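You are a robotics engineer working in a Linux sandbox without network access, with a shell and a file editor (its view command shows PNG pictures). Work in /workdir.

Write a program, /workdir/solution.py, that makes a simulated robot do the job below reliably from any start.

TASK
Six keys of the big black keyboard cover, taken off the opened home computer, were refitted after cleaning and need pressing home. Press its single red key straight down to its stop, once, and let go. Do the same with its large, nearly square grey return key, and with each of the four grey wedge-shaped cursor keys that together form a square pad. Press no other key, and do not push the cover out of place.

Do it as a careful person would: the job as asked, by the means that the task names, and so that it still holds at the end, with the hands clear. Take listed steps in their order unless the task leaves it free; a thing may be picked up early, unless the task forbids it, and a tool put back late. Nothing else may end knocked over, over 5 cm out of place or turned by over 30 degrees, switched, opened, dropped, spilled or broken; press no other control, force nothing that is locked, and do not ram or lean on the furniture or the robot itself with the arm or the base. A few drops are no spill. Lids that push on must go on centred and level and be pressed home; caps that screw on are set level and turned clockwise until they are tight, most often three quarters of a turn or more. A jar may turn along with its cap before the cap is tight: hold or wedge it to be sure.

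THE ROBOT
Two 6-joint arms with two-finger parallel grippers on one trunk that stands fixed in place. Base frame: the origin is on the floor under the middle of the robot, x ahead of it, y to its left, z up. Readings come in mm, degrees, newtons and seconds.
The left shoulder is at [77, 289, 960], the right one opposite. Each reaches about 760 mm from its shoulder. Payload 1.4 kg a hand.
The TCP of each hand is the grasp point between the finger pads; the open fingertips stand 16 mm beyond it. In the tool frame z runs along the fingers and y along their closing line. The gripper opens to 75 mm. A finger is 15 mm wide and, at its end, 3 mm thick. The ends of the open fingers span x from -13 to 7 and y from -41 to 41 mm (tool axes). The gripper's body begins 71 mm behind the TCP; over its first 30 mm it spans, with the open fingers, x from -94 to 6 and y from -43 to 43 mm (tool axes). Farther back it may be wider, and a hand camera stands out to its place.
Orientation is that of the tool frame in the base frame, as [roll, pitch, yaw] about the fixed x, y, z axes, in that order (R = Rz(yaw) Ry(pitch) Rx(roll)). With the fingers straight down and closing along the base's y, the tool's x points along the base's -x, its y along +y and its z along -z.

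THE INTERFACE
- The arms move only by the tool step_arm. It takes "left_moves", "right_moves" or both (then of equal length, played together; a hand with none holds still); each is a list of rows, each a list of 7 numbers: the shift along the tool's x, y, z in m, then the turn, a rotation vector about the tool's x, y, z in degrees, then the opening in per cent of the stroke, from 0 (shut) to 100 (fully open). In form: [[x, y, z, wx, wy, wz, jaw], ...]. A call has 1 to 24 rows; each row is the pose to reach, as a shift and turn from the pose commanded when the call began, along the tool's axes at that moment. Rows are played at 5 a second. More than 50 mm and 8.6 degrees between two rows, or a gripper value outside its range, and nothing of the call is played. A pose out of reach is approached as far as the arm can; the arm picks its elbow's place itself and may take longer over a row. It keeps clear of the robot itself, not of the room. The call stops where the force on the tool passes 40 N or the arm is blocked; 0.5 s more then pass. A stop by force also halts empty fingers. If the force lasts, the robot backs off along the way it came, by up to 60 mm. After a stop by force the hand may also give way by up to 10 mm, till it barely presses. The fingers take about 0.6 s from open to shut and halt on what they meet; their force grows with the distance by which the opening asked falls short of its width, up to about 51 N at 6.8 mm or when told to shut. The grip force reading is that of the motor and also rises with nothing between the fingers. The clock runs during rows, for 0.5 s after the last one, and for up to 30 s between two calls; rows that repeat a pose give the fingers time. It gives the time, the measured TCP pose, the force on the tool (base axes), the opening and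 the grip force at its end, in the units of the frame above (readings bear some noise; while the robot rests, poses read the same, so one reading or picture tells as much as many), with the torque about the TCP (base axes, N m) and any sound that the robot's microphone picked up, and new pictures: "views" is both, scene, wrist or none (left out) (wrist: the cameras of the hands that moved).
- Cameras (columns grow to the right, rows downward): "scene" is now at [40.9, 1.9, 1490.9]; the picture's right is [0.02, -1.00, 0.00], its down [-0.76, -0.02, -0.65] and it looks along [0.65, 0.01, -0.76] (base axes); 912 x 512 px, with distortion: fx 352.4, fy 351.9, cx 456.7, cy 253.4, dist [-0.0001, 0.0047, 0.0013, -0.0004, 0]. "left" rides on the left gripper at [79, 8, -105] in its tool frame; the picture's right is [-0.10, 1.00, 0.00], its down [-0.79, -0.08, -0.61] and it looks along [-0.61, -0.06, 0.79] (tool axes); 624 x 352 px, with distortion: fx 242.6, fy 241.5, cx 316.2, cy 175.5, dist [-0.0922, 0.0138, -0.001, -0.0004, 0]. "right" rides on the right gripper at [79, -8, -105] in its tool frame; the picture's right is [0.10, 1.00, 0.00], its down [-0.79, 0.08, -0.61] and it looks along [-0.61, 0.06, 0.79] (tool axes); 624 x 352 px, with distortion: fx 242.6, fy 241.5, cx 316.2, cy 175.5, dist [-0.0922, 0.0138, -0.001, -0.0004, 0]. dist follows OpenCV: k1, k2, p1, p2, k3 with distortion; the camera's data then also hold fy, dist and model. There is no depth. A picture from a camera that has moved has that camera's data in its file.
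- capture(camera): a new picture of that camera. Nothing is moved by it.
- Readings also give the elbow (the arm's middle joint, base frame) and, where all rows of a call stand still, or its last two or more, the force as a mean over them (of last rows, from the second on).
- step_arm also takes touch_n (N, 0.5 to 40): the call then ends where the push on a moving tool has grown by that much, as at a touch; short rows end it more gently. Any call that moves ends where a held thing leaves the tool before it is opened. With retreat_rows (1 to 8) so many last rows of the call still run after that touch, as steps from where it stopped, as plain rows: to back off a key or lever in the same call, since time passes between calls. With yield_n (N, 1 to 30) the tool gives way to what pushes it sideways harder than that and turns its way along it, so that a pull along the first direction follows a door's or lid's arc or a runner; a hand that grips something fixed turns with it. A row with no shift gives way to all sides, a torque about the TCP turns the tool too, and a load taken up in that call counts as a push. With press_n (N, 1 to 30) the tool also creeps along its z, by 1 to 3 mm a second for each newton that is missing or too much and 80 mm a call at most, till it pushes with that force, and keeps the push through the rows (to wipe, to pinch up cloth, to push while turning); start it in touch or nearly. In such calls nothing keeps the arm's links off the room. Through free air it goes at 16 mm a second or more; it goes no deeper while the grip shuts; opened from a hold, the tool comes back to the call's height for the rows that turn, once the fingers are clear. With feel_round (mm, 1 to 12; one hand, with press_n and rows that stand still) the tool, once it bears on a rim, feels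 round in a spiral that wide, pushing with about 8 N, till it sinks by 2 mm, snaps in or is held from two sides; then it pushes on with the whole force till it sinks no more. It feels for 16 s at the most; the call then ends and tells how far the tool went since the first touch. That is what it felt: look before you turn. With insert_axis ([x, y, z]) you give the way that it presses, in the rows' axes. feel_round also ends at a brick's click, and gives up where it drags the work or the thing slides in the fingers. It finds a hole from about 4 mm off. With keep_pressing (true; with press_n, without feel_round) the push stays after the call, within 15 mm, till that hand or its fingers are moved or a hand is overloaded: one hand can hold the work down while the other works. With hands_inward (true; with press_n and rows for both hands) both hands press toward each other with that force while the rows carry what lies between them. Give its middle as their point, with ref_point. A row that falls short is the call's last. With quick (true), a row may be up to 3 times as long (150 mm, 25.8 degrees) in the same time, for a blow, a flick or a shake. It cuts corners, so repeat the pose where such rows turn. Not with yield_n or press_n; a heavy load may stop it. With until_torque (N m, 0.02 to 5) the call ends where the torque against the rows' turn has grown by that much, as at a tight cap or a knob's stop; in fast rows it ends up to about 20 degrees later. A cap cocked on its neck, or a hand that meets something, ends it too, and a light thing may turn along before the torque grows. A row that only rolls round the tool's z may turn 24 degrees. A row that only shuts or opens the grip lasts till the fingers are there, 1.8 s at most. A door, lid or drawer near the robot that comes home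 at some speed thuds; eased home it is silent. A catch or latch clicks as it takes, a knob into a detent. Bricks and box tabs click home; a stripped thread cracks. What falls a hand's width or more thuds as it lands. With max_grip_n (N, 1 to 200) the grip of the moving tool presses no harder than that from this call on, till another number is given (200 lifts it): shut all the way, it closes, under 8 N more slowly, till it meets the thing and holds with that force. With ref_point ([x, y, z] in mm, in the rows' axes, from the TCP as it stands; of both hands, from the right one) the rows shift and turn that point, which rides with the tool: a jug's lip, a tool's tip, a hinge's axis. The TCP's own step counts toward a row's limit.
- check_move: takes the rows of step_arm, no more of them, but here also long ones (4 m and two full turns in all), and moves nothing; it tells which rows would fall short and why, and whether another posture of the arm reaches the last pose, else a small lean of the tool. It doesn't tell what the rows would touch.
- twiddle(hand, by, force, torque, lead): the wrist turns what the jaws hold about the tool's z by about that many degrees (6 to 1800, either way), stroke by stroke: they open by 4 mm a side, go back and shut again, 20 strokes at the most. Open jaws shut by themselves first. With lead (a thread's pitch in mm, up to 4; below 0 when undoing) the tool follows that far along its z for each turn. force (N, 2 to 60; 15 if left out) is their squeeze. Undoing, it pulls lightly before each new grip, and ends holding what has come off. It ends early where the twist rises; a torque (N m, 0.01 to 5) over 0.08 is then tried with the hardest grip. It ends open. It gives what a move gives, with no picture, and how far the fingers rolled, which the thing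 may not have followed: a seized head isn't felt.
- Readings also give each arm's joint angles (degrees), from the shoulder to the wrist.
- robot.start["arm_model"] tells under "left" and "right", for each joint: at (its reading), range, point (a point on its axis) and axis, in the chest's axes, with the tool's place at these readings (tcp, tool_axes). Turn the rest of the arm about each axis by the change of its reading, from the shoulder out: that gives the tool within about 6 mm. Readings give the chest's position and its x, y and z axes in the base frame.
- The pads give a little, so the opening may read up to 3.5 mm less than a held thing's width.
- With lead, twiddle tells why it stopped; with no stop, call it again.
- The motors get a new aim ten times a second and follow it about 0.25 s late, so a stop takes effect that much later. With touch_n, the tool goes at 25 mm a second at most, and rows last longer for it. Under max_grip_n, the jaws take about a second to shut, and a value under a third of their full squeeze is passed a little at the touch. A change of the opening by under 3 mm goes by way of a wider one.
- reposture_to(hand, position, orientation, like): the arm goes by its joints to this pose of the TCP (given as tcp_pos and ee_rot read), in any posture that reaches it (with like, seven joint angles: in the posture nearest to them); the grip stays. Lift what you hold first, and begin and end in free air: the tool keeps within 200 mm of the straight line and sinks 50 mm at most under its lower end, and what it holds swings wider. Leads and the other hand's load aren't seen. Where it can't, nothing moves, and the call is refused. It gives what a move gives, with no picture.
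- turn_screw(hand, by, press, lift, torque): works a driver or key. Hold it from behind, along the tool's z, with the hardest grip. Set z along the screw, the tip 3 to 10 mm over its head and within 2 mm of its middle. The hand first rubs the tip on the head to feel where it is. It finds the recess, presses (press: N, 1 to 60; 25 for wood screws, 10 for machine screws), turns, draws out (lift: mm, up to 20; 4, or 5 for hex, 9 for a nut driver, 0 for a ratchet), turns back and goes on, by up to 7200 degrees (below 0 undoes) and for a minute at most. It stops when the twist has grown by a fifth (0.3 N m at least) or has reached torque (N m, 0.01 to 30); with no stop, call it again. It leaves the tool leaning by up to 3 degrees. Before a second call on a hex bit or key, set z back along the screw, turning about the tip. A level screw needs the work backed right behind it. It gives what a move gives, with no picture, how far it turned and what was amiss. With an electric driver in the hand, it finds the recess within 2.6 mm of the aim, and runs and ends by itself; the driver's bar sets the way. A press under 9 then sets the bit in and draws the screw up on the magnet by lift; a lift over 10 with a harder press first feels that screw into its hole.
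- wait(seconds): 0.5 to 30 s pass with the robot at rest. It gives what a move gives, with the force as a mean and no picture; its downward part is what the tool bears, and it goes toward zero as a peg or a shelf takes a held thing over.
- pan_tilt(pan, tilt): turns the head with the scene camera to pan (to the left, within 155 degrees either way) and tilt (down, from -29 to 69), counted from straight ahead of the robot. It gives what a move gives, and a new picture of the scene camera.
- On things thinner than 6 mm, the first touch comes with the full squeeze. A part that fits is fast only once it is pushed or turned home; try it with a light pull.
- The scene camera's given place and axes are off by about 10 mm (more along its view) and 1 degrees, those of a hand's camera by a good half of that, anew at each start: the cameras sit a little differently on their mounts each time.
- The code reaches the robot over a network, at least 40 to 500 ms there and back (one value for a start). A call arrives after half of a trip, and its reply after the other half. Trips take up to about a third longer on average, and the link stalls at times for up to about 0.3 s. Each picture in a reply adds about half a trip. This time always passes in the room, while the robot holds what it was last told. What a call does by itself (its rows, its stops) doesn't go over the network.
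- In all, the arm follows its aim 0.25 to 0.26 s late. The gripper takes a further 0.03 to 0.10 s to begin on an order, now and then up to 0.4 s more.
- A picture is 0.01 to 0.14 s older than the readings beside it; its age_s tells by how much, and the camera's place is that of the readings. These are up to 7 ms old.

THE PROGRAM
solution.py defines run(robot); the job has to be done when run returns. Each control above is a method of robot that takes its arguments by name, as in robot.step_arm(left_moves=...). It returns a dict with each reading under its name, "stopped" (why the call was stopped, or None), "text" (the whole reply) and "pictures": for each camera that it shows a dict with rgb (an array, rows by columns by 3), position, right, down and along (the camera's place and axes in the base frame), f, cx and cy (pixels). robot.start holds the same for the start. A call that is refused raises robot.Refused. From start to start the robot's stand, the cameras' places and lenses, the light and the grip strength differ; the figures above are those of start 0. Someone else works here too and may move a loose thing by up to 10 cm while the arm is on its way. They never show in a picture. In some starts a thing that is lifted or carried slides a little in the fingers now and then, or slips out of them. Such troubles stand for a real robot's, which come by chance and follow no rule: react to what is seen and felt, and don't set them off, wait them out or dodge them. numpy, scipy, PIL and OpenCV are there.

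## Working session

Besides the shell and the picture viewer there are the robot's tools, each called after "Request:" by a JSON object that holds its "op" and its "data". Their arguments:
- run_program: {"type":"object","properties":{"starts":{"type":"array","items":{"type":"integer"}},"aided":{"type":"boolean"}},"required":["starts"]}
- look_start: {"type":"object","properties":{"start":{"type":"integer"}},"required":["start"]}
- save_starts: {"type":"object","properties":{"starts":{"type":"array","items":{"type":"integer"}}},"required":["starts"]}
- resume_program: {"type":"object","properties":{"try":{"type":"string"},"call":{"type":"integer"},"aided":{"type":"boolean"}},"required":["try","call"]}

Start 0 reads:
clock: 0.0
left_tcp_pos: [312.8, 111.1, 981.5]
left_ee_rot: [-179.5, -0.1, 179.8]
left_ft_force: [0.7, 0.6, -0.1]
left_moment: [-0.02, -0.03, -0.01]
left_gripper_width: 75.1
left_grasp_force: 0.0
left_joint angles: [32.3, 17.5, 0.0, 84.1, 78.3, 89.5, 32.0]
left_elbow: [143.9, 247.1, 1211.8]
right_tcp_pos: [305.9, -134.1, 1002.0]
right_ee_rot: [-179.9, 0.2, -179.8]
right_ft_force: [0.3, 0.2, 0.1]
right_moment: [0.03, -0.01, -0.03]
right_gripper_width: 74.8
right_grasp_force: 0.1
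right_joint angles: [29.9, 13.7, 0.0, 84.2, 82.0, 90.2, 29.7]
right_elbow: [129.5, -258.3, 1217.3]
chest position: [-0.1, -0.0, 960.1]
chest axes: [[1.0, -0.0002, 0.0], [0.0002, 1.0, 0.0], [0.0, 0.0, 1.0]]
head pan, tilt: [1.3, 49.8]
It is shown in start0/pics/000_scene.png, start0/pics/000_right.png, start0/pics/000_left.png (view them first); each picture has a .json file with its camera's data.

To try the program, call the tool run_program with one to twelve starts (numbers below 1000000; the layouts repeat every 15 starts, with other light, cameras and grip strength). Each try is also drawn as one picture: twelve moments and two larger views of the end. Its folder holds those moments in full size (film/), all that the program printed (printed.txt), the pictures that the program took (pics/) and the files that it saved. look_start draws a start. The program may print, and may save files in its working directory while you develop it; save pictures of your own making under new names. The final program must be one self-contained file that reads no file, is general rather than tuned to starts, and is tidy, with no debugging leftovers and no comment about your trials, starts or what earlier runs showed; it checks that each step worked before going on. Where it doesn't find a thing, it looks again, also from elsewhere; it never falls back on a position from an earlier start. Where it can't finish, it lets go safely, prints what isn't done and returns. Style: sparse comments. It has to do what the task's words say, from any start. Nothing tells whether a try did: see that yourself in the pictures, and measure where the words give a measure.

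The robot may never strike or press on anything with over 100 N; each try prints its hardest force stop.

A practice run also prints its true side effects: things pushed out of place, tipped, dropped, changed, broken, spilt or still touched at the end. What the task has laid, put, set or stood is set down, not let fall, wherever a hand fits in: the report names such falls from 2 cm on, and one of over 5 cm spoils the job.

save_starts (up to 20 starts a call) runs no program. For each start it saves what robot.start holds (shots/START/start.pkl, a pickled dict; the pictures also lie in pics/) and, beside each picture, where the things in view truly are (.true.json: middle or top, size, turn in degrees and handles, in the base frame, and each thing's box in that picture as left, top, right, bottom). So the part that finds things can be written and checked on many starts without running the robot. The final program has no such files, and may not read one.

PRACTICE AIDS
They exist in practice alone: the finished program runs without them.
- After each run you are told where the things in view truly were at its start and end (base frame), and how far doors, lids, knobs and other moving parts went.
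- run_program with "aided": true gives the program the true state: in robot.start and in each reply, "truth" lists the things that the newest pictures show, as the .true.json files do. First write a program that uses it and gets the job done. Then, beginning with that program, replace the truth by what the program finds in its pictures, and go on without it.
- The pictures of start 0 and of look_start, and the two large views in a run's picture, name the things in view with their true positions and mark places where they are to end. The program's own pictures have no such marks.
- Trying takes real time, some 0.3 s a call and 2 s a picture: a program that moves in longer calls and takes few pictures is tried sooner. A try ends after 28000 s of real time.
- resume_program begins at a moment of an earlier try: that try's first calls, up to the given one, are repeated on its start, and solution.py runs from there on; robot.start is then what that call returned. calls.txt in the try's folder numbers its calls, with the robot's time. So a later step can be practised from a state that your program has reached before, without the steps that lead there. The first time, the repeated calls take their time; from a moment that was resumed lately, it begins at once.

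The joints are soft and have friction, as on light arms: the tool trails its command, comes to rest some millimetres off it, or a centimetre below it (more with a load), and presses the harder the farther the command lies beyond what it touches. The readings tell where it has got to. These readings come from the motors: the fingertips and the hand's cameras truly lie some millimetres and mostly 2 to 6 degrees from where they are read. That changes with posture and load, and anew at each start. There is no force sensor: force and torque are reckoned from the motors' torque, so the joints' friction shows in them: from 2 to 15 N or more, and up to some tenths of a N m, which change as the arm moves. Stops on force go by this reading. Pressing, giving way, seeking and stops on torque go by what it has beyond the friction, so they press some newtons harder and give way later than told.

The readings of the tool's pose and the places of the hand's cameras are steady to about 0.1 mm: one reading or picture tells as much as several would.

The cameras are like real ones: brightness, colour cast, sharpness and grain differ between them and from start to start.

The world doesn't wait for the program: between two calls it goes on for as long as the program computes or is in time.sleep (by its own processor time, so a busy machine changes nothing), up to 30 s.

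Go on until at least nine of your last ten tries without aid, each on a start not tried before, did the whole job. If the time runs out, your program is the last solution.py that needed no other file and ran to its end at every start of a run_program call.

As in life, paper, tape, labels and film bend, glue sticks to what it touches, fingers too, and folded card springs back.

```bash
cd /workdir; ls -laR . | head -50; cat start0/pics/*.json; nproc; python3 -V; pip list 2>/dev/null
```

```text
.:
total 16
drwxr-xr-x  4 agent agent 4096 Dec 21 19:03 .
drwxr-xr-x 22 root  root  4096 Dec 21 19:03 ..
drwxr-xr-x  2 agent agent 4096 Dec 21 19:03 pics
drwxr-xr-x  3 agent agent 4096 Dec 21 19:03 start0

./pics:
total 8
drwxr-xr-x 2 agent agent 4096 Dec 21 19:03 .
drwxr-xr-x 4 agent agent 4096 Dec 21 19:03 ..

./start0:
total 12
drwxr-xr-x 3 agent agent 4096 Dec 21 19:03 .
drwxr-xr-x 4 agent agent 4096 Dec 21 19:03 ..
drwxr-xr-x 2 agent agent 4096 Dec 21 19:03 pics

./start0/pics:
total 1224
drwxr-xr-x 2 agent agent   4096 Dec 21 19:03 .
drwxr-xr-x 3 agent agent   4096 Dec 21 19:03 ..
-rw-r--r-- 1 agent agent    277 Jan  1  1970 000_left.json
-rw-r--r-- 1 agent agent 323487 Jan  1  1970 000_left.png
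-rw-r--r-- 1 agent agent    276 Jan  1  1970 000_right.json
-rw-r--r-- 1 agent agent 328956 Jan  1  1970 000_right.png
-rw-r--r-- 1 agent agent    271 Jan  1  1970 000_scene.json
-rw-r--r-- 1 agent agent 576878 Jan  1  1970 000_scene.png
{"position": [234.8, 120.5, 1085.3], "right": [0.1015, 0.9948, -0.0095], "down": [0.7883, -0.0746, 0.6108], "along": [0.6069, -0.0696, -0.7918], "f": 242.6, "cx": 316.2, "cy": 175.5, "fy": 241.5, "dist": [-0.0922, 0.0138, -0.001, -0.0004, 0], "model": "radial", "age_s": 0.015}{"position": [226.6, -142.8, 1106.5], "right": [-0.1008, 0.9949, -0.0024], "down": [0.7841, 0.081, 0.6153], "along": [0.6124, 0.0601, -0.7883], "f": 242.6, "cx": 316.2, "cy": 175.5, "fy": 241.5, "dist": [-0.0922, 0.0138, -0.001, -0.0004, 0], "model": "radial", "age_s": 0.029}{"position": [40.9, 1.9, 1490.9], "right": [0.022, -0.9998, 0.0], "down": [-0.7635, -0.0168, -0.6456], "along": [0.6455, 0.0142, -0.7636], "f": 352.4, "cx": 456.7, "cy": 253.4, "fy": 351.9, "dist": [-0.0001, 0.0047, 0.0013, -0.0004, 0], "model": "radial", "age_s": 0.024}2
Python 3.13.15
```

View /workdir/start0/pics/000_scene.png

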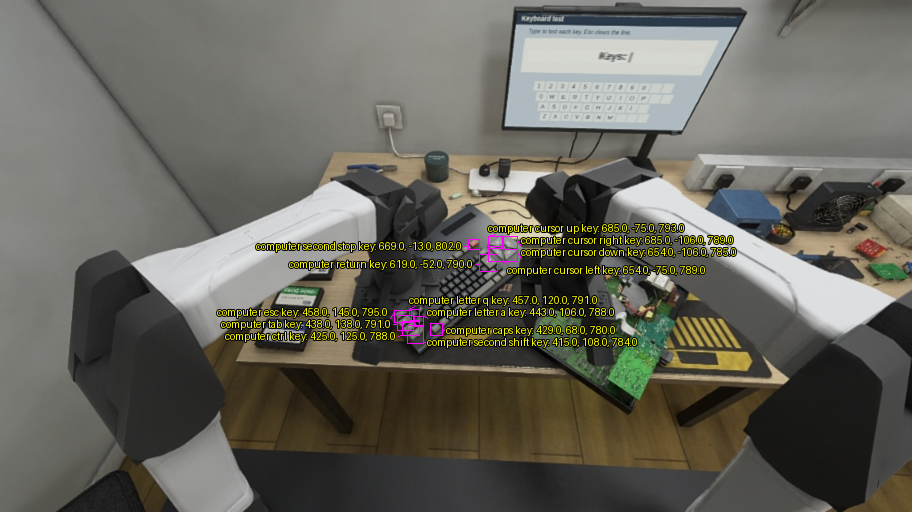

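View /workdir/start0/pics/000_right.png

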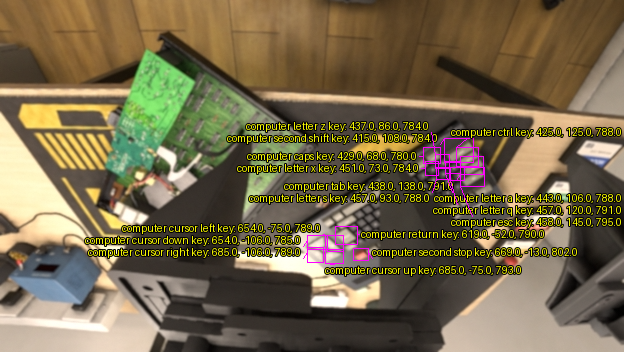

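View /workdir/start0/pics/000_left.png

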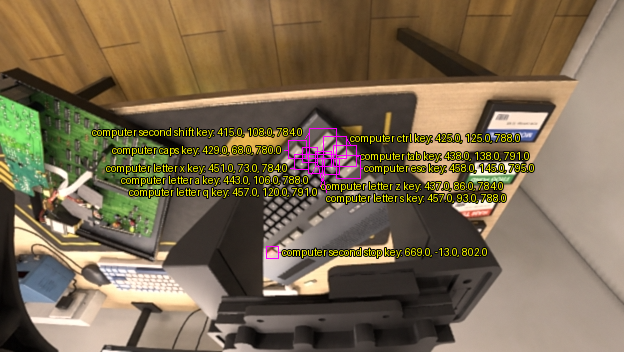

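Request:
{"op": "save_starts", "data": {"starts": [0,1,2,3,4,5,6,7,8,9,10,11,12,13,14,15,16,17,18,19]}}

```text
shots/0: start.pkl, pics/000_scene.true.json, pics/000_right.true.json, pics/000_left.true.json
shots/1: start.pkl, pics/000_scene.true.json, pics/000_right.true.json, pics/000_left.true.json
shots/2: start.pkl, pics/000_scene.true.json, pics/000_right.true.json, pics/000_left.true.json
shots/3: start.pkl, pics/000_scene.true.json, pics/000_right.true.json, pics/000_left.true.json
shots/4: start.pkl, pics/000_scene.true.json, pics/000_right.true.json, pics/000_left.true.json
shots/5: start.pkl, pics/000_scene.true.json, pics/000_right.true.json, pics/000_left.true.json
shots/6: start.pkl, pics/000_scene.true.json, pics/000_right.true.json, pics/000_left.true.json
shots/7: start.pkl, pics/000_scene.true.json, pics/000_right.true.json, pics/000_left.true.json
shots/8: start.pkl, pics/000_scene.true.json, pics/000_right.true.json, pics/000_left.true.json
shots/9: start.pkl, pics/000_scene.true.json, pics/000_right.true.json, pics/000_left.true.json
shots/10: start.pkl, pics/000_scene.true.json, pics/000_right.true.json, pics/000_left.true.json
shots/11: start.pkl, pics/000_scene.true.json, pics/000_right.true.json, pics/000_left.true.json
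shots/12: start.pkl, pics/000_scene.true.json, pics/000_right.true.json, pics/000_left.true.json
shots/13: start.pkl, pics/000_scene.true.json, pics/000_right.true.json, pics/000_left.true.json
shots/14: start.pkl, pics/000_scene.true.json, pics/000_right.true.json, pics/000_left.true.json
shots/15: start.pkl, pics/000_scene.true.json, pics/000_right.true.json, pics/000_left.true.json
shots/16: start.pkl, pics/000_scene.true.json, pics/000_right.true.json, pics/000_left.true.json
shots/17: start.pkl, pics/000_scene.true.json, pics/000_right.true.json, pics/000_left.true.json
shots/18: start.pkl, pics/000_scene.true.json, pics/000_right.true.json, pics/000_left.true.json
shots/19: start.pkl, pics/000_scene.true.json, pics/000_right.true.json, pics/000_left.true.json
```

```bash
cd /workdir; ls shots/0 shots/0/pics; cat shots/0/pics/000_scene.true.json; echo; python3 -c "
import pickle
s=pickle.load(open('shots/0/start.pkl','rb'))
for k,v in s.items():
    if k=='pictures':
        for c,p in v.items():
            print(c,{a:(b if a!='rgb' else b.shape) for a,b in p.items()})
    else: print(k,repr(v))
import cv2,scipy,numpy;print(cv2.__version__,scipy.__version__,numpy.__version__)
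"
```

```text
shots/0:
pics
start.pkl

shots/0/pics:
000_left.json
000_left.png
000_left.true.json
000_right.json
000_right.png
000_right.true.json
000_scene.json
000_scene.png
000_scene.true.json
{"time_s": 0.0, "things": [{"name": "computer second stop key", "centre": [669.0, -13.0, 802.0], "moves": "slides", "axis": [0.13, 0.14, -0.98], "now": -0.0, "shut_open": [0.0, 4.0], "box": [468, 239, 479, 249]}, {"name": "computer return key", "centre": [619.0, -52.0, 790.0], "moves": "slides", "axis": [0.13, 0.14, -0.98], "now": -0.0, "shut_open": [0.0, 4.0], "box": [479, 254, 497, 271]}, {"name": "computer cursor up key", "centre": [685.0, -75.0, 793.0], "moves": "slides", "axis": [0.13, 0.14, -0.98], "now": -0.0, "shut_open": [0.0, 4.0], "box": [488, 236, 502, 248]}, {"name": "computer cursor right key", "centre": [685.0, -106.0, 789.0], "moves": "slides", "axis": [0.13, 0.14, -0.98], "now": -0.0, "shut_open": [0.0, 4.0], "box": [503, 236, 517, 249]}, {"name": "computer cursor down key", "centre": [654.0, -106.0, 785.0], "moves": "slides", "axis": [0.13, 0.14, -0.98], "now": -0.0, "shut_open": [0.0, 4.0], "box": [503, 249, 517, 261]}, {"name": "computer cursor left key", "centre": [654.0, -75.0, 789.0], "moves": "slides", "axis": [0.13, 0.14, -0.98], "now": -0.0, "shut_open": [0.0, 4.0], "box": [488, 246, 503, 261]}, {"name": "computer second shift key", "centre": [415.0, 108.0, 784.0], "moves": "slides", "axis": [0.13, 0.14, -0.98], "now": -0.0, "shut_open": [0.0, 4.0], "box": [407, 325, 423, 343]}, {"name": "computer ctrl key", "centre": [425.0, 125.0, 788.0], "moves": "slides", "axis": [0.13, 0.14, -0.98], "now": -0.0, "shut_open": [0.0, 4.0], "box": [402, 321, 419, 335]}, {"name": "computer tab key", "centre": [438.0, 138.0, 791.0], "moves": "slides", "axis": [0.13, 0.14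, -0.98], "now": -0.0, "shut_open": [0.0, 4.0], "box": [397, 315, 413, 330]}, {"name": "computer letter a key", "centre": [443.0, 106.0, 788.0], "moves": "slides", "axis": [0.13, 0.14, -0.98], "now": -0.0, "shut_open": [0.0, 4.0], "box": [414, 316, 423, 326]}, {"name": "computer letter z key", "centre": [437.0, 86.0, 784.0], "moves": "slides", "axis": [0.13, 0.14, -0.98], "now": -0.0, "shut_open": [0.0, 4.0]}, {"name": "computer caps key", "centre": [429.0, 68.0, 780.0], "moves": "slides", "axis": [0.13, 0.14, -0.98], "now": -0.0, "shut_open": [0.0, 4.0], "box": [430, 323, 442, 335]}, {"name": "computer letter q key", "centre": [457.0, 120.0, 791.0], "moves": "slides", "axis": [0.13, 0.14, -0.98], "now": -0.0, "shut_open": [0.0, 4.0], "box": [409, 309, 419, 320]}, {"name": "computer esc key", "centre": [458.0, 145.0, 795.0], "moves": "slides", "axis": [0.13, 0.14, -0.98], "now": -0.0, "shut_open": [0.0, 4.0], "box": [394, 310, 411, 322]}, {"name": "computer letter s key", "centre": [457.0, 93.0, 788.0], "moves": "slides", "axis": [0.13, 0.14, -0.98], "now": -0.0, "shut_open": [0.0, 4.0]}, {"name": "computer letter x key", "centre": [451.0, 73.0, 784.0], "moves": "slides", "axis": [0.13, 0.14, -0.98], "now": -0.0, "shut_open": [0.0, 4.0]}]}
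stopped None
text 'clock: 0.0\nleft_tcp_pos: [312.8, 111.1, 981.5]\nleft_ee_rot: [-179.5, -0.1, 179.8]\nleft_ft_force: [0.7, 0.6, -0.1]\nleft_moment: [-0.02, -0.03, -0.01]\nleft_gripper_width: 75.1\nleft_grasp_force: 0.0\nleft_joint angles: [32.3, 17.5, 0.0, 84.1, 78.3, 89.5, 32.0]\nleft_elbow: [143.9, 247.1, 1211.8]\nright_tcp_pos: [305.9, -134.1, 1002.0]\nright_ee_rot: [-179.9, 0.2, -179.8]\nright_ft_force: [0.3, 0.2, 0.1]\nright_moment: [0.03, -0.01, -0.03]\nright_gripper_width: 74.8\nright_grasp_force: 0.1\nright_joint angles: [29.9, 13.7, 0.0, 84.2, 82.0, 90.2, 29.7]\nright_elbow: [129.5, -258.3, 1217.3]\nchest position: [-0.1, -0.0, 960.1]\nchest axes: [[1.0, -0.0002, 0.0], [0.0002, 1.0, 0.0], [0.0, 0.0, 1.0]]\nhead pan, tilt: [1.3, 49.8]'
clock 0.0
left_tcp_pos [312.8, 111.1, 981.5]
left_ee_rot [-179.5, -0.1, 179.8]
left_ft_force [0.7, 0.6, -0.1]
left_moment [-0.02, -0.03, -0.01]
left_gripper_width 75.1
left_grasp_force 0.0
left_joint angles [32.3, 17.5, 0.0, 84.1, 78.3, 89.5, 32.0]
left_elbow [143.9, 247.1, 1211.8]
right_tcp_pos [305.9, -134.1, 1002.0]
right_ee_rot [-179.9, 0.2, -179.8]
right_ft_force [0.3, 0.2, 0.1]
right_moment [0.03, -0.01, -0.03]
right_gripper_width 74.8
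right_grasp_force 0.1
right_joint angles [29.9, 13.7, 0.0, 84.2, 82.0, 90.2, 29.7]
right_elbow [129.5, -258.3, 1217.3]
chest position [-0.1, -0.0, 960.1]
chest axes [[1.0, -0.0002, 0.0], [0.0002, 1.0, 0.0], [0.0, 0.0, 1.0]]
head pan, tilt [1.3, 49.8]
scene {'position': array([  40.9,    1.9, 1490.9]), 'right': array([ 0.022 , -0.9998,  0.    ]), 'down': array([-0.7635, -0.0168, -0.6456]), 'along': array([ 0.6455,  0.0142, -0.7636]), 'f': 352.4, 'cx': 456.7, 'cy': 253.4, 'fy': 351.9, 'dist': array([-0.0001,  0.0047,  0.0013, -0.0004,  0.    ]), 'model': 'radial', 'age_s': 0.024, 'rgb': (512, 912, 3)}
right {'position': array([ 226.6, -142.8, 1106.5]), 'right': array([-0.1008,  0.9949, -0.0024]), 'down': array([0.7841, 0.081 , 0.6153]), 'along': array([ 0.6124,  0.0601, -0.7883]), 'f': 242.6, 'cx': 316.2, 'cy': 175.5, 'fy': 241.5, 'dist': array([-0.0922,  0.0138, -0.001 , -0.0004,  0.    ]), 'model': 'radial', 'age_s': 0.029, 'rgb': (352, 624, 3)}
left {'position': array([ 234.8,  120.5, 1085.3]), 'right': array([ 0.1015,  0.9948, -0.0095]), 'down': array([ 0.7883, -0.0746,  0.6108]), 'along': array([ 0.6069, -0.0696, -0.7918]), 'f': 242.6, 'cx': 316.2, 'cy': 175.5, 'fy': 241.5, 'dist': array([-0.0922,  0.0138, -0.001 , -0.0004,  0.    ]), 'model': 'radial', 'age_s': 0.015, 'rgb': (352, 624, 3)}
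arm_model {'left': {'at': [32.25, 17.48, 0.0, 84.08, 78.3, 89.5, 32.02], 'range': [[-148.0, 173.0], [-88.0, 118.0], [0.0, 0.0], [2.0, 175.0], [-88.0, 88.0], [2.0, 178.0], [-118.0, 118.0]], 'point': [[60.0, 300.0, -40.9], [76.9, 289.3, 0.0], [76.9, 289.3, 0.0], [144.0, 247.0, 251.8], [357.1, 112.5, 261.5], [390.7, 91.3, 187.6], [357.2, 112.1, 152.2]], 'axis': [[0.0, 0.0, -1.0], [0.5336, 0.8457, 0.0], [0.0, 0.0, 0.0], [0.5336, 0.8457, 0.0], [0.5336, 0.8457, 0.0], [0.8457, -0.5336, 0.0026], [0.0024, 0.0087, 1.0]], 'slides': [False, False, False, False, False, False, False], 'tcp': [312.9, 111.1, 21.3], 'tool_axes': [[-1.0, 0.0041, 0.0024], [0.004, 1.0, -0.0087], [-0.0024, -0.0087, -1.0]]}, 'right': {'at': [29.91, 13.67, 0.0, 84.18, 81.98, 90.18, 29.71], 'range': [[-148.0, 173.0], [-88.0, 118.0], [0.0, 0.0], [2.0, 175.0], [-88.0, 88.0], [2.0, 178.0], [-118.0, 118.0]], 'point': [[60.0, -300.0, -40.9], [77.3, -290.0, 0.0], [77.3, -290.0, 0.0], [131.4, -258.9, 256.5], [348.9, -133.8, 282.5], [383.3, -114.0, 208.6], [349.2, -133.8, 173.2]], 'axis': [[0.0, 0.0, 1.0], [-0.4986, 0.8668, 0.0], [0.0, 0.0, 0.0], [-0.4986, 0.8668, 0.0], [-0.4986, 0.8668, 0.0], [-0.8668, -0.4986, -0.0031], [0.0043, -0.0012, -1.0]], 'slides': [False, False, False, False, False, False, False], 'tcp': [305.8, -134.1, 42.0], 'tool_axes': [[-1.0, -0.0034, -0.0043], [-0.0034, 1.0, -0.0012], [0.0043, -0.0012, -1.0]]}}
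4.12.0 1.16.1 2.3.5
```

```bash
cd /workdir; mkdir -p v; cat > sheet.py <<'E'
import pickle,json,numpy as np,cv2
ims=[]
for i in range(20):
    s=pickle.load(open(f'shots/{i}/start.pkl','rb'))
    T={}
    for c in ('scene','left','right'):
        for t in json.load(open(f'shots/{i}/pics/000_{c}.true.json'))['things']: T[t['name']]=t
    print(i,s['left_tcp_pos'],s['right_tcp_pos'],s['head pan, tilt'],s['chest position'])
    for n,t in T.items():
        if any(k in n for k in('stop','return','cursor','esc')) or 'key' not in n: print('    ',n,t['centre'],t.get('axis'),t.get('shut_open'))
    im=s['pictures']['scene']['rgb'] if 'pictures' in s else s['scene']['rgb']
    im=im[130:430,250:700].copy()
    cv2.putText(im,str(i),(5,20),0,.7,(255,255,0),2)
    ims.append(im)
cv2.imwrite('v/sheet.png',np.vstack([np.hstack(ims[r*4:r*4+4]) for r in range(5)])[...,::-1])
E
python3 sheet.py
```

```text
0 [312.8, 111.1, 981.5] [305.9, -134.1, 1002.0] [1.3, 49.8] [-0.1, -0.0, 960.1]
     computer second stop key [669.0, -13.0, 802.0] [0.13, 0.14, -0.98] [0.0, 4.0]
     computer return key [619.0, -52.0, 790.0] [0.13, 0.14, -0.98] [0.0, 4.0]
     computer cursor up key [685.0, -75.0, 793.0] [0.13, 0.14, -0.98] [0.0, 4.0]
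     computer cursor right key [685.0, -106.0, 789.0] [0.13, 0.14, -0.98] [0.0, 4.0]
     computer cursor down key [654.0, -106.0, 785.0] [0.13, 0.14, -0.98] [0.0, 4.0]
     computer cursor left key [654.0, -75.0, 789.0] [0.13, 0.14, -0.98] [0.0, 4.0]
     computer esc key [458.0, 145.0, 795.0] [0.13, 0.14, -0.98] [0.0, 4.0]
1 [293.0, 159.6, 981.0] [312.6, -113.6, 981.5] [23.7, 53.7] [0.2, 0.1, 959.8]
     computer second stop key [619.0, 87.0, 802.0] [0.13, 0.14, -0.98] [0.0, 4.0]
     computer return key [569.0, 48.0, 790.0] [0.13, 0.14, -0.98] [0.0, 4.0]
     computer cursor up key [635.0, 25.0, 793.0] [0.13, 0.14, -0.98] [0.0, 4.0]
     computer cursor right key [635.0, -5.0, 789.0] [0.13, 0.14, -0.98] [0.0, 4.0]
     computer cursor down key [605.0, -6.0, 785.0] [0.13, 0.14, -0.98] [0.0, 4.0]
     computer cursor left key [604.0, 25.0, 789.0] [0.13, 0.14, -0.98] [0.0, 4.0]
2 [266.6, 454.5, 1002.2] [286.9, -169.8, 1032.6] [14.5, 58.9] [0.3, 0.2, 960.0]
     computer second stop key [619.0, 37.0, 802.0] [0.13, 0.14, -0.98] [0.0, 4.0]
     computer return key [569.0, -2.0, 790.0] [0.13, 0.14, -0.98] [0.0, 4.0]
     computer cursor up key [635.0, -25.0, 793.0] [0.13, 0.14, -0.98] [0.0, 4.0]
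     computer cursor right key [635.0, -56.0, 789.0] [0.13, 0.14, -0.98] [0.0, 4.0]
     computer cursor down key [604.0, -56.0, 785.0] [0.13, 0.14, -0.98] [0.0, 4.0]
     computer cursor left key [604.0, -25.0, 789.0] [0.13, 0.14, -0.98] [0.0, 4.0]
     game cartridge [457.0, 463.0, 758.0] None None
     video adapter cover [343.0, -371.0, 776.0] None None
     desk mat [499.0, -150.0, 751.0] None None
     computer esc key [408.0, 195.0, 795.0] [0.13, 0.14, -0.98] [0.0, 4.0]
     opened home computer [453.0, -290.0, 789.0] None None
3 [278.0, 439.4, 979.0] [326.2, -221.0, 980.7] [-4.1, 56.6] [0.2, 0.0, 960.0]
     computer second stop key [669.0, -13.0, 802.0] [0.13, 0.14, -0.98] [0.0, 4.0]
     computer return key [619.0, -52.0, 790.0] [0.13, 0.14, -0.98] [0.0, 4.0]
     computer cursor up key [685.0, -75.0, 793.0] [0.13, 0.14, -0.98] [0.0, 4.0]
     computer cursor right key [685.0, -106.0, 789.0] [0.13, 0.14, -0.98] [0.0, 4.0]
     computer cursor down key [654.0, -106.0, 785.0] [0.13, 0.14, -0.98] [0.0, 4.0]
     computer cursor left key [654.0, -75.0, 789.0] [0.13, 0.14, -0.98] [0.0, 4.0]
     game cartridge [507.0, 413.0, 758.0] None None
     video adapter cover [393.0, -421.0, 776.0] None None
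     desk mat [549.0, -200.0, 751.0] None None
     opened home computer [503.0, -340.0, 789.0] None None
     computer stop key [546.0, -20.0, 784.0] [0.13, 0.14, -0.98] [0.0, 4.0]
4 [310.3, 125.3, 981.1] [303.5, -135.0, 980.9] [15.0, 39.3] [-0.1, -0.1, 960.0]
     computer second stop key [619.0, 87.0, 802.0] [0.13, 0.14, -0.98] [0.0, 4.0]
     computer return key [569.0, 48.0, 790.0] [0.13, 0.14, -0.98] [0.0, 4.0]
     computer cursor up key [635.0, 25.0, 793.0] [0.13, 0.14, -0.98] [0.0, 4.0]
     computer cursor right key [635.0, -6.0, 789.0] [0.13, 0.14, -0.98] [0.0, 4.0]
     computer cursor down key [605.0, -6.0, 785.0] [0.13, 0.14, -0.98] [0.0, 4.0]
     computer cursor left key [604.0, 25.0, 789.0] [0.13, 0.14, -0.98] [0.0, 4.0]
5 [266.7, 454.0, 978.5] [250.3, -110.3, 1024.4] [0.2, 41.0] [0.0, -0.0, 959.9]
     computer second stop key [619.0, 37.0, 802.0] [0.13, 0.14, -0.98] [0.0, 4.0]
     computer return key [569.0, -2.0, 790.0] [0.13, 0.14, -0.98] [0.0, 4.0]
     computer cursor up key [635.0, -25.0, 793.0] [0.13, 0.14, -0.98] [0.0, 4.0]
     computer cursor right key [635.0, -56.0, 789.0] [0.13, 0.14, -0.98] [0.0, 4.0]
     computer cursor down key [604.0, -56.0, 785.0] [0.13, 0.14, -0.98] [0.0, 4.0]
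     computer cursor left key [604.0, -25.0, 789.0] [0.13, 0.14, -0.98] [0.0, 4.0]
     game cartridge [457.0, 463.0, 758.0] None None
     computer esc key [408.0, 195.0, 795.0] [0.13, 0.14, -0.98] [0.0, 4.0]
     program cartridge [552.0, 456.0, 758.0] None None
6 [262.9, 72.1, 1008.8] [307.4, -138.9, 984.2] [11.1, 45.1] [-0.2, -0.1, 959.9]
     computer second stop key [669.0, -13.0, 802.0] [0.13, 0.14, -0.98] [0.0, 4.0]
     computer return key [619.0, -52.0, 790.0] [0.13, 0.14, -0.98] [0.0, 4.0]
     computer cursor up key [685.0, -75.0, 793.0] [0.13, 0.14, -0.98] [0.0, 4.0]
     computer cursor right key [685.0, -106.0, 789.0] [0.13, 0.14, -0.98] [0.0, 4.0]
     computer cursor down key [654.0, -106.0, 785.0] [0.13, 0.14, -0.98] [0.0, 4.0]
     computer cursor left key [654.0, -75.0, 789.0] [0.13, 0.14, -0.98] [0.0, 4.0]
7 [296.2, 147.4, 1028.9] [297.0, -145.5, 981.7] [-10.2, 49.5] [-0.1, -0.1, 960.1]
     computer second stop key [619.0, 87.0, 802.0] [0.13, 0.14, -0.98] [0.0, 4.0]
     computer return key [569.0, 48.0, 790.0] [0.13, 0.14, -0.98] [0.0, 4.0]
     computer cursor up key [635.0, 25.0, 793.0] [0.13, 0.14, -0.98] [0.0, 4.0]
     computer cursor right key [635.0, -6.0, 789.0] [0.13, 0.14, -0.98] [0.0, 4.0]
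     computer cursor down key [605.0, -6.0, 785.0] [0.13, 0.14, -0.98] [0.0, 4.0]
     computer cursor left key [604.0, 25.0, 789.0] [0.13, 0.14, -0.98] [0.0, 4.0]
8 [317.8, 97.8, 981.8] [296.2, -153.3, 980.8] [-18.3, 56.3] [0.0, 0.0, 960.2]
     computer second stop key [619.0, 37.0, 802.0] [0.13, 0.14, -0.98] [0.0, 4.0]
     computer return key [569.0, -2.0, 790.0] [0.13, 0.14, -0.98] [0.0, 4.0]
     computer cursor up key [635.0, -25.0, 793.0] [0.13, 0.14, -0.98] [0.0, 4.0]
     computer cursor right key [635.0, -56.0, 789.0] [0.13, 0.14, -0.98] [0.0, 4.0]
     computer cursor down key [604.0, -56.0, 785.0] [0.13, 0.14, -0.98] [0.0, 4.0]
     computer cursor left key [604.0, -25.0, 789.0] [0.13, 0.14, -0.98] [0.0, 4.0]
9 [277.2, 439.4, 978.2] [356.3, -228.2, 980.8] [-22.4, 54.2] [-0.1, 0.0, 959.8]
     computer second stop key [669.0, -13.0, 802.0] [0.13, 0.14, -0.98] [0.0, 4.0]
     computer return key [619.0, -52.0, 790.0] [0.13, 0.14, -0.98] [0.0, 4.0]
     computer cursor up key [685.0, -75.0, 793.0] [0.13, 0.14, -0.98] [0.0, 4.0]
     computer cursor right key [685.0, -106.0, 789.0] [0.13, 0.14, -0.98] [0.0, 4.0]
     computer cursor down key [654.0, -106.0, 785.0] [0.13, 0.14, -0.98] [0.0, 4.0]
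     computer cursor left key [654.0, -75.0, 789.0] [0.13, 0.14, -0.98] [0.0, 4.0]
     game cartridge [507.0, 413.0, 758.0] None None
     video adapter cover [393.0, -421.0, 776.0] None None
     desk mat [549.0, -200.0, 751.0] None None
     opened home computer [503.0, -340.0, 789.0] None None
     computer stop key [546.0, -20.0, 784.0] [0.13, 0.14, -0.98] [0.0, 4.0]
10 [296.2, 152.7, 980.9] [261.3, -77.0, 981.1] [4.4, 45.3] [0.0, -0.1, 960.0]
     computer second stop key [619.0, 87.0, 802.0] [0.13, 0.14, -0.98] [0.0, 4.0]
     computer return key [569.0, 48.0, 790.0] [0.13, 0.14, -0.98] [0.0, 4.0]
     computer cursor up key [635.0, 25.0, 793.0] [0.13, 0.14, -0.98] [0.0, 4.0]
     computer cursor right key [635.0, -5.0, 789.0] [0.13, 0.14, -0.98] [0.0, 4.0]
     computer cursor down key [605.0, -6.0, 785.0] [0.13, 0.14, -0.98] [0.0, 4.0]
     computer cursor left key [604.0, 25.0, 789.0] [0.13, 0.14, -0.98] [0.0, 4.0]
11 [302.3, 137.7, 980.8] [311.2, -117.0, 981.1] [20.8, 59.6] [0.1, -0.2, 960.0]
     computer second stop key [619.0, 37.0, 802.0] [0.13, 0.14, -0.98] [0.0, 4.0]
     computer return key [569.0, -2.0, 790.0] [0.13, 0.14, -0.98] [0.0, 4.0]
     computer cursor up key [635.0, -25.0, 793.0] [0.13, 0.14, -0.98] [0.0, 4.0]
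     computer cursor right key [635.0, -56.0, 789.0] [0.13, 0.14, -0.98] [0.0, 4.0]
     computer cursor down key [604.0, -56.0, 785.0] [0.13, 0.14, -0.98] [0.0, 4.0]
     computer cursor left key [604.0, -25.0, 789.0] [0.13, 0.14, -0.98] [0.0, 4.0]
     computer esc key [408.0, 195.0, 795.0] [0.13, 0.14, -0.98] [0.0, 4.0]
12 [276.4, 438.9, 978.0] [299.5, -144.8, 981.1] [9.8, 48.7] [0.0, -0.1, 960.1]
     computer second stop key [669.0, -13.0, 802.0] [0.13, 0.14, -0.98] [0.0, 4.0]
     computer return key [619.0, -52.0, 790.0] [0.13, 0.14, -0.98] [0.0, 4.0]
     computer cursor up key [685.0, -75.0, 793.0] [0.13, 0.14, -0.98] [0.0, 4.0]
     computer cursor right key [685.0, -106.0, 789.0] [0.13, 0.14, -0.98] [0.0, 4.0]
     computer cursor down key [654.0, -106.0, 785.0] [0.13, 0.14, -0.98] [0.0, 4.0]
     computer cursor left key [654.0, -75.0, 789.0] [0.13, 0.14, -0.98] [0.0, 4.0]
     game cartridge [507.0, 413.0, 758.0] None None
13 [307.8, 125.4, 981.9] [261.2, -82.4, 1008.7] [5.9, 56.4] [-0.1, -0.0, 960.0]
     computer second stop key [619.0, 87.0, 802.0] [0.13, 0.14, -0.98] [0.0, 4.0]
     computer return key [569.0, 48.0, 790.0] [0.13, 0.14, -0.98] [0.0, 4.0]
     computer cursor up key [635.0, 25.0, 793.0] [0.13, 0.14, -0.98] [0.0, 4.0]
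     computer cursor right key [635.0, -6.0, 789.0] [0.13, 0.14, -0.98] [0.0, 4.0]
     computer cursor down key [605.0, -6.0, 785.0] [0.13, 0.14, -0.98] [0.0, 4.0]
     computer cursor left key [604.0, 25.0, 789.0] [0.13, 0.14, -0.98] [0.0, 4.0]
14 [249.5, 109.1, 1029.0] [293.7, -159.0, 980.5] [-8.5, 52.3] [-0.2, -0.1, 960.0]
     computer second stop key [619.0, 37.0, 802.0] [0.13, 0.14, -0.98] [0.0, 4.0]
     computer return key [569.0, -2.0, 790.0] [0.13, 0.14, -0.98] [0.0, 4.0]
     computer cursor up key [635.0, -25.0, 793.0] [0.13, 0.14, -0.98] [0.0, 4.0]
     computer cursor right key [635.0, -56.0, 789.0] [0.13, 0.14, -0.98] [0.0, 4.0]
     computer cursor down key [604.0, -56.0, 785.0] [0.13, 0.14, -0.98] [0.0, 4.0]
     computer cursor left key [604.0, -25.0, 789.0] [0.13, 0.14, -0.98] [0.0, 4.0]
15 [316.1, 101.3, 981.3] [300.8, -141.5, 980.9] [3.4, 60.4] [-0.0, -0.0, 960.0]
     computer second stop key [669.0, -13.0, 802.0] [0.13, 0.14, -0.98] [0.0, 4.0]
     computer return key [619.0, -52.0, 790.0] [0.13, 0.14, -0.98] [0.0, 4.0]
     computer cursor up key [685.0, -75.0, 793.0] [0.13, 0.14, -0.98] [0.0, 4.0]
     computer cursor right key [685.0, -106.0, 789.0] [0.13, 0.14, -0.98] [0.0, 4.0]
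     computer cursor down key [654.0, -106.0, 785.0] [0.13, 0.14, -0.98] [0.0, 4.0]
     computer cursor left key [654.0, -75.0, 789.0] [0.13, 0.14, -0.98] [0.0, 4.0]
     computer esc key [458.0, 145.0, 795.0] [0.13, 0.14, -0.98] [0.0, 4.0]
16 [296.1, 154.4, 980.9] [311.7, -116.0, 981.2] [27.8, 53.8] [0.0, -0.1, 960.1]
     computer second stop key [619.0, 87.0, 802.0] [0.13, 0.14, -0.98] [0.0, 4.0]
     computer return key [569.0, 48.0, 790.0] [0.13, 0.14, -0.98] [0.0, 4.0]
     computer cursor up key [635.0, 25.0, 793.0] [0.13, 0.14, -0.98] [0.0, 4.0]
     computer cursor right key [635.0, -6.0, 789.0] [0.13, 0.14, -0.98] [0.0, 4.0]
     computer cursor down key [605.0, -6.0, 785.0] [0.13, 0.14, -0.98] [0.0, 4.0]
     computer cursor left key [604.0, 25.0, 789.0] [0.13, 0.14, -0.98] [0.0, 4.0]
17 [252.7, 98.6, 1021.9] [302.1, -138.9, 980.6] [-17.4, 63.8] [-0.0, 0.1, 960.2]
     computer second stop key [619.0, 37.0, 802.0] [0.13, 0.14, -0.98] [0.0, 4.0]
     computer return key [569.0, -2.0, 790.0] [0.13, 0.14, -0.98] [0.0, 4.0]
     computer cursor up key [635.0, -25.0, 793.0] [0.13, 0.14, -0.98] [0.0, 4.0]
     computer cursor right key [635.0, -56.0, 789.0] [0.13, 0.14, -0.98] [0.0, 4.0]
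     computer cursor down key [604.0, -56.0, 785.0] [0.13, 0.14, -0.98] [0.0, 4.0]
     computer cursor left key [604.0, -25.0, 789.0] [0.13, 0.14, -0.98] [0.0, 4.0]
18 [316.7, 108.5, 980.9] [296.3, -152.0, 1029.4] [9.7, 47.5] [-0.2, 0.0, 960.1]
     computer second stop key [669.0, -13.0, 802.0] [0.13, 0.14, -0.98] [0.0, 4.0]
     computer return key [619.0, -52.0, 790.0] [0.13, 0.14, -0.98] [0.0, 4.0]
     computer cursor up key [685.0, -75.0, 793.0] [0.13, 0.14, -0.98] [0.0, 4.0]
     computer cursor right key [685.0, -106.0, 789.0] [0.13, 0.14, -0.98] [0.0, 4.0]
     computer cursor down key [654.0, -106.0, 785.0] [0.13, 0.14, -0.98] [0.0, 4.0]
     computer cursor left key [654.0, -75.0, 789.0] [0.13, 0.14, -0.98] [0.0, 4.0]
     computer esc key [458.0, 145.0, 795.0] [0.13, 0.14, -0.98] [0.0, 4.0]
19 [295.6, 153.9, 981.1] [304.7, -133.0, 980.8] [-2.3, 62.3] [0.0, 0.0, 959.8]
     computer second stop key [619.0, 87.0, 802.0] [0.13, 0.14, -0.98] [0.0, 4.0]
     computer return key [569.0, 48.0, 790.0] [0.13, 0.14, -0.98] [0.0, 4.0]
     computer cursor up key [635.0, 25.0, 793.0] [0.13, 0.14, -0.98] [0.0, 4.0]
     computer cursor right key [635.0, -6.0, 789.0] [0.13, 0.14, -0.98] [0.0, 4.0]
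     computer cursor down key [605.0, -6.0, 785.0] [0.13, 0.14, -0.98] [0.0, 4.0]
     computer cursor left key [604.0, 25.0, 789.0] [0.13, 0.14, -0.98] [0.0, 4.0]
```

View /workdir/v/sheet.png

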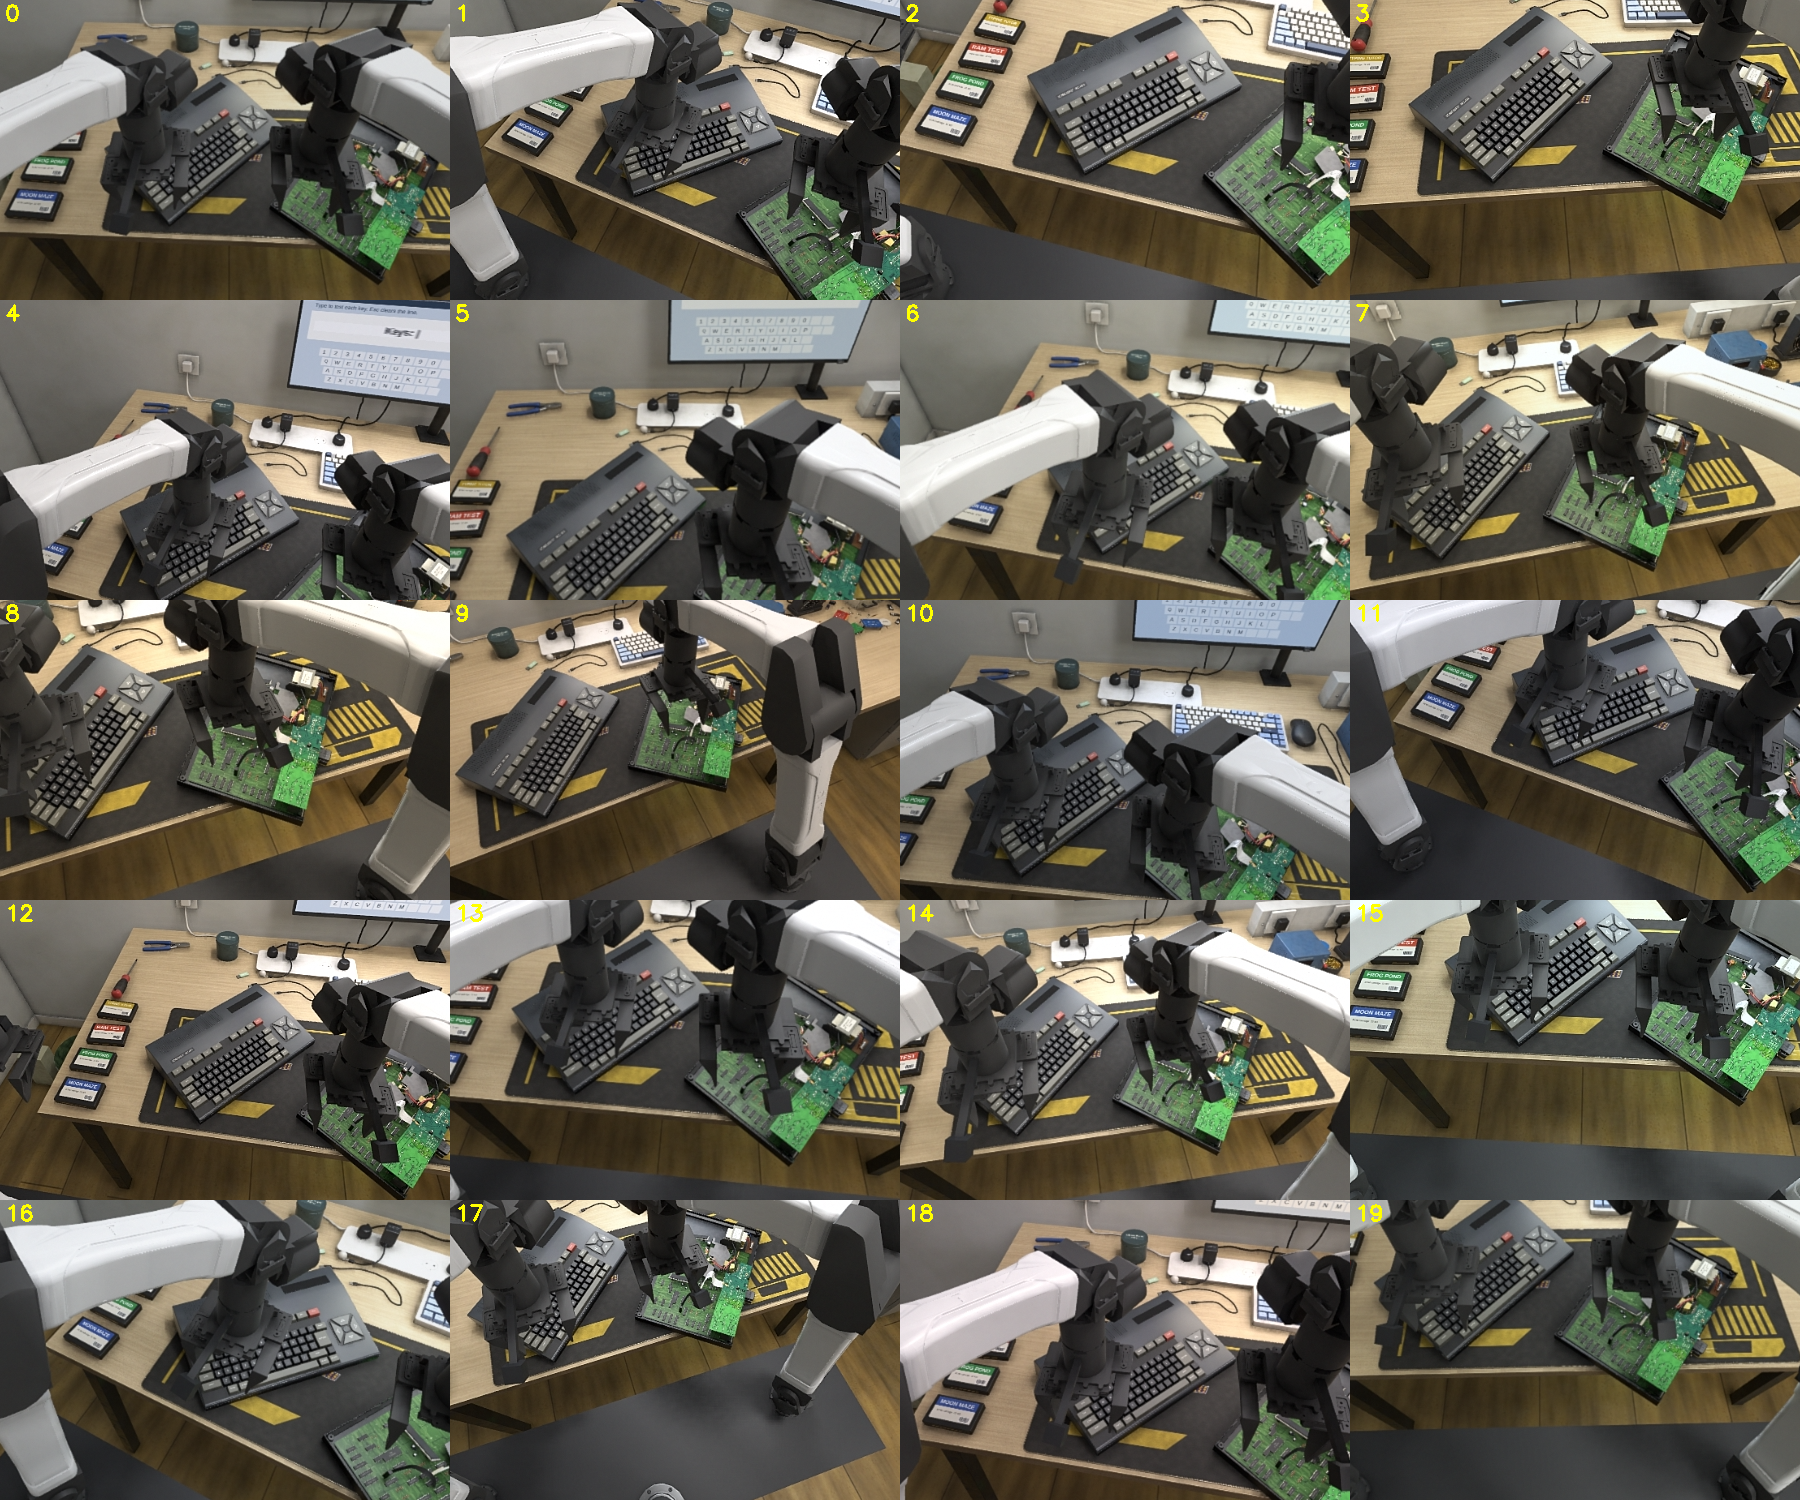

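```bash
cd /workdir; python3 -c "
import cv2,numpy as np
a=cv2.imread('shots/2/pics/000_scene.png')
b=cv2.resize(a[130:320,360:620],None,fx=6,fy=6,interpolation=cv2.INTER_CUBIC)
cv2.imwrite('v/a.png',b)
ims=[cv2.imread(f'shots/{i}/pics/000_{c}.png') for i in (1,4,7,13) for c in ('left','right')]
cv2.imwrite('v/b.png',np.vstack([np.hstack(ims[r*2:r*2+2]) for r in range(4)]))
"; python3 - <<'E'
import json,glob
T={}
for i in range(0,20,3):
  for f in glob.glob(f'/workdir/shots/{i}/pics/*.true.json'):
    for t in json.load(open(f))['things']: T[t['name']]=t
for n,t in T.items(): print(t)
E
```

```text
{'name': 'computer second stop key', 'centre': [669.0, -13.0, 802.0], 'moves': 'slides', 'axis': [0.13, 0.14, -0.98], 'now': -0.0, 'shut_open': [0.0, 4.0], 'box': [266, 249, 278, 261]}
{'name': 'computer return key', 'centre': [619.0, -52.0, 790.0], 'moves': 'slides', 'axis': [0.13, 0.14, -0.98], 'now': -0.0, 'shut_open': [0.0, 4.0]}
{'name': 'computer cursor up key', 'centre': [685.0, -75.0, 793.0], 'moves': 'slides', 'axis': [0.13, 0.14, -0.98], 'now': -0.0, 'shut_open': [0.0, 4.0]}
{'name': 'computer cursor right key', 'centre': [685.0, -106.0, 789.0], 'moves': 'slides', 'axis': [0.13, 0.14, -0.98], 'now': -0.0, 'shut_open': [0.0, 4.0]}
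{'name': 'computer cursor down key', 'centre': [654.0, -106.0, 785.0], 'moves': 'slides', 'axis': [0.13, 0.14, -0.98], 'now': -0.0, 'shut_open': [0.0, 4.0]}
{'name': 'computer cursor left key', 'centre': [654.0, -75.0, 789.0], 'moves': 'slides', 'axis': [0.13, 0.14, -0.98], 'now': -0.0, 'shut_open': [0.0, 4.0]}
{'name': 'computer second shift key', 'centre': [415.0, 108.0, 784.0], 'moves': 'slides', 'axis': [0.13, 0.14, -0.98], 'now': -0.0, 'shut_open': [0.0, 4.0], 'box': [310, 128, 338, 155]}
{'name': 'computer ctrl key', 'centre': [425.0, 125.0, 788.0], 'moves': 'slides', 'axis': [0.13, 0.14, -0.98], 'now': -0.0, 'shut_open': [0.0, 4.0], 'box': [324, 137, 347, 159]}
{'name': 'computer tab key', 'centre': [438.0, 138.0, 791.0], 'moves': 'slides', 'axis': [0.13, 0.14, -0.98], 'now': -0.0, 'shut_open': [0.0, 4.0], 'box': [334, 146, 357, 168]}
{'name': 'computer letter a key', 'centre': [443.0, 106.0, 788.0], 'moves': 'slides', 'axis': [0.13, 0.14, -0.98], 'now': -0.0, 'shut_open': [0.0, 4.0], 'box': [316, 152, 332, 167]}
{'name': 'computer letter z key', 'centre': [437.0, 86.0, 784.0], 'moves': 'slides', 'axis': [0.13, 0.14, -0.98], 'now': -0.0, 'shut_open': [0.0, 4.0], 'box': [303, 148, 318, 163]}
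{'name': 'computer caps key', 'centre': [429.0, 68.0, 780.0], 'moves': 'slides', 'axis': [0.13, 0.14, -0.98], 'now': -0.0, 'shut_open': [0.0, 4.0], 'box': [289, 141, 308, 159]}
{'name': 'computer letter q key', 'centre': [457.0, 120.0, 791.0], 'moves': 'slides', 'axis': [0.13, 0.14, -0.98], 'now': -0.0, 'shut_open': [0.0, 4.0], 'box': [325, 160, 341, 175]}
{'name': 'computer esc key', 'centre': [458.0, 145.0, 795.0], 'moves': 'slides', 'axis': [0.13, 0.14, -0.98], 'now': -0.0, 'shut_open': [0.0, 4.0], 'box': [337, 157, 362, 179]}
{'name': 'computer letter s key', 'centre': [457.0, 93.0, 788.0], 'moves': 'slides', 'axis': [0.13, 0.14, -0.98], 'now': -0.0, 'shut_open': [0.0, 4.0], 'box': [308, 160, 323, 175]}
{'name': 'computer letter x key', 'centre': [451.0, 73.0, 784.0], 'moves': 'slides', 'axis': [0.13, 0.14, -0.98], 'now': -0.0, 'shut_open': [0.0, 4.0], 'box': [295, 155, 310, 171]}
{'name': 'game cartridge', 'centre': [507.0, 413.0, 758.0], 'size': [108.0, 68.0, 17.0], 'yaw': -92.0, 'tilt': 0, 'foot_top_z': [750.0, 767.0], 'box': [284, 182, 345, 217]}
{'name': 'video adapter cover', 'centre': [393.0, -421.0, 776.0], 'size': [27.0, 37.0, 6.0], 'yaw': -37.0, 'tilt': 0, 'foot_top_z': [773.0, 779.0]}
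{'name': 'desk mat', 'centre': [549.0, -200.0, 751.0], 'size': [900.0, 378.0, 3.0], 'yaw': -90.0, 'tilt': 0, 'foot_top_z': [750.0, 753.0], 'box': [-8, 141, 266, 293]}
{'name': 'opened home computer', 'centre': [503.0, -340.0, 789.0], 'size': [394.0, 294.0, 72.0], 'yaw': -37.0, 'tilt': 0, 'foot_top_z': [753.0, 825.0], 'box': [-8, 171, 77, 287]}
{'name': 'computer space key', 'centre': [509.0, -10.0, 780.0], 'moves': 'slides', 'axis': [0.13, 0.14, -0.98], 'now': -0.0, 'shut_open': [0.0, 4.0], 'box': [95, 180, 121, 222]}
{'name': 'computer graph key', 'centre': [572.0, -72.0, 780.0], 'moves': 'slides', 'axis': [0.13, 0.14, -0.98], 'now': -0.0, 'shut_open': [0.0, 4.0], 'box': [103, 245, 114, 253]}
{'name': 'computer comma key', 'centre': [532.0, -7.0, 784.0], 'moves': 'slides', 'axis': [0.13, 0.14, -0.98], 'now': -0.0, 'shut_open': [0.0, 4.0], 'box': [100, 221, 110, 229]}
{'name': 'computer select key', 'centre': [589.0, -89.0, 780.0], 'moves': 'slides', 'axis': [0.13, 0.14, -0.98], 'now': -0.0, 'shut_open': [0.0, 4.0], 'box': [102, 249, 112, 258]}
{'name': 'computer stop key', 'centre': [546.0, -20.0, 784.0], 'moves': 'slides', 'axis': [0.13, 0.14, -0.98], 'now': -0.0, 'shut_open': [0.0, 4.0], 'box': [115, 238, 124, 246]}
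{'name': 'computer code key', 'centre': [446.0, 51.0, 780.0], 'moves': 'slides', 'axis': [0.13, 0.14, -0.98], 'now': -0.0, 'shut_open': [0.0, 4.0], 'box': [112, 173, 124, 183]}
{'name': 'computer slash key', 'centre': [560.0, -34.0, 784.0], 'moves': 'slides', 'axis': [0.13, 0.14, -0.98], 'now': -0.0, 'shut_open': [0.0, 4.0], 'box': [113, 242, 123, 250]}
{'name': 'computer letter b key', 'centre': [492.0, 33.0, 784.0], 'moves': 'slides', 'axis': [0.13, 0.14, -0.98], 'now': -0.0, 'shut_open': [0.0, 4.0], 'box': [114, 193, 126, 202]}
{'name': 'computer letter v key', 'centre': [478.0, 46.0, 784.0], 'moves': 'slides', 'axis': [0.13, 0.14, -0.98], 'now': -0.0, 'shut_open': [0.0, 4.0], 'box': [117, 188, 128, 197]}
{'name': 'computer letter n key', 'centre': [505.0, 20.0, 784.0], 'moves': 'slides', 'axis': [0.13, 0.14, -0.98], 'now': -0.0, 'shut_open': [0.0, 4.0], 'box': [112, 198, 122, 207]}
{'name': 'computer letter c key', 'centre': [464.0, 60.0, 784.0], 'moves': 'slides', 'axis': [0.13, 0.14, -0.98], 'now': -0.0, 'shut_open': [0.0, 4.0], 'box': [119, 182, 130, 192]}
{'name': 'computer letter m key', 'centre': [519.0, 6.0, 784.0], 'moves': 'slides', 'axis': [0.13, 0.14, -0.98], 'now': -0.0, 'shut_open': [0.0, 4.0], 'box': [110, 203, 120, 211]}
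```

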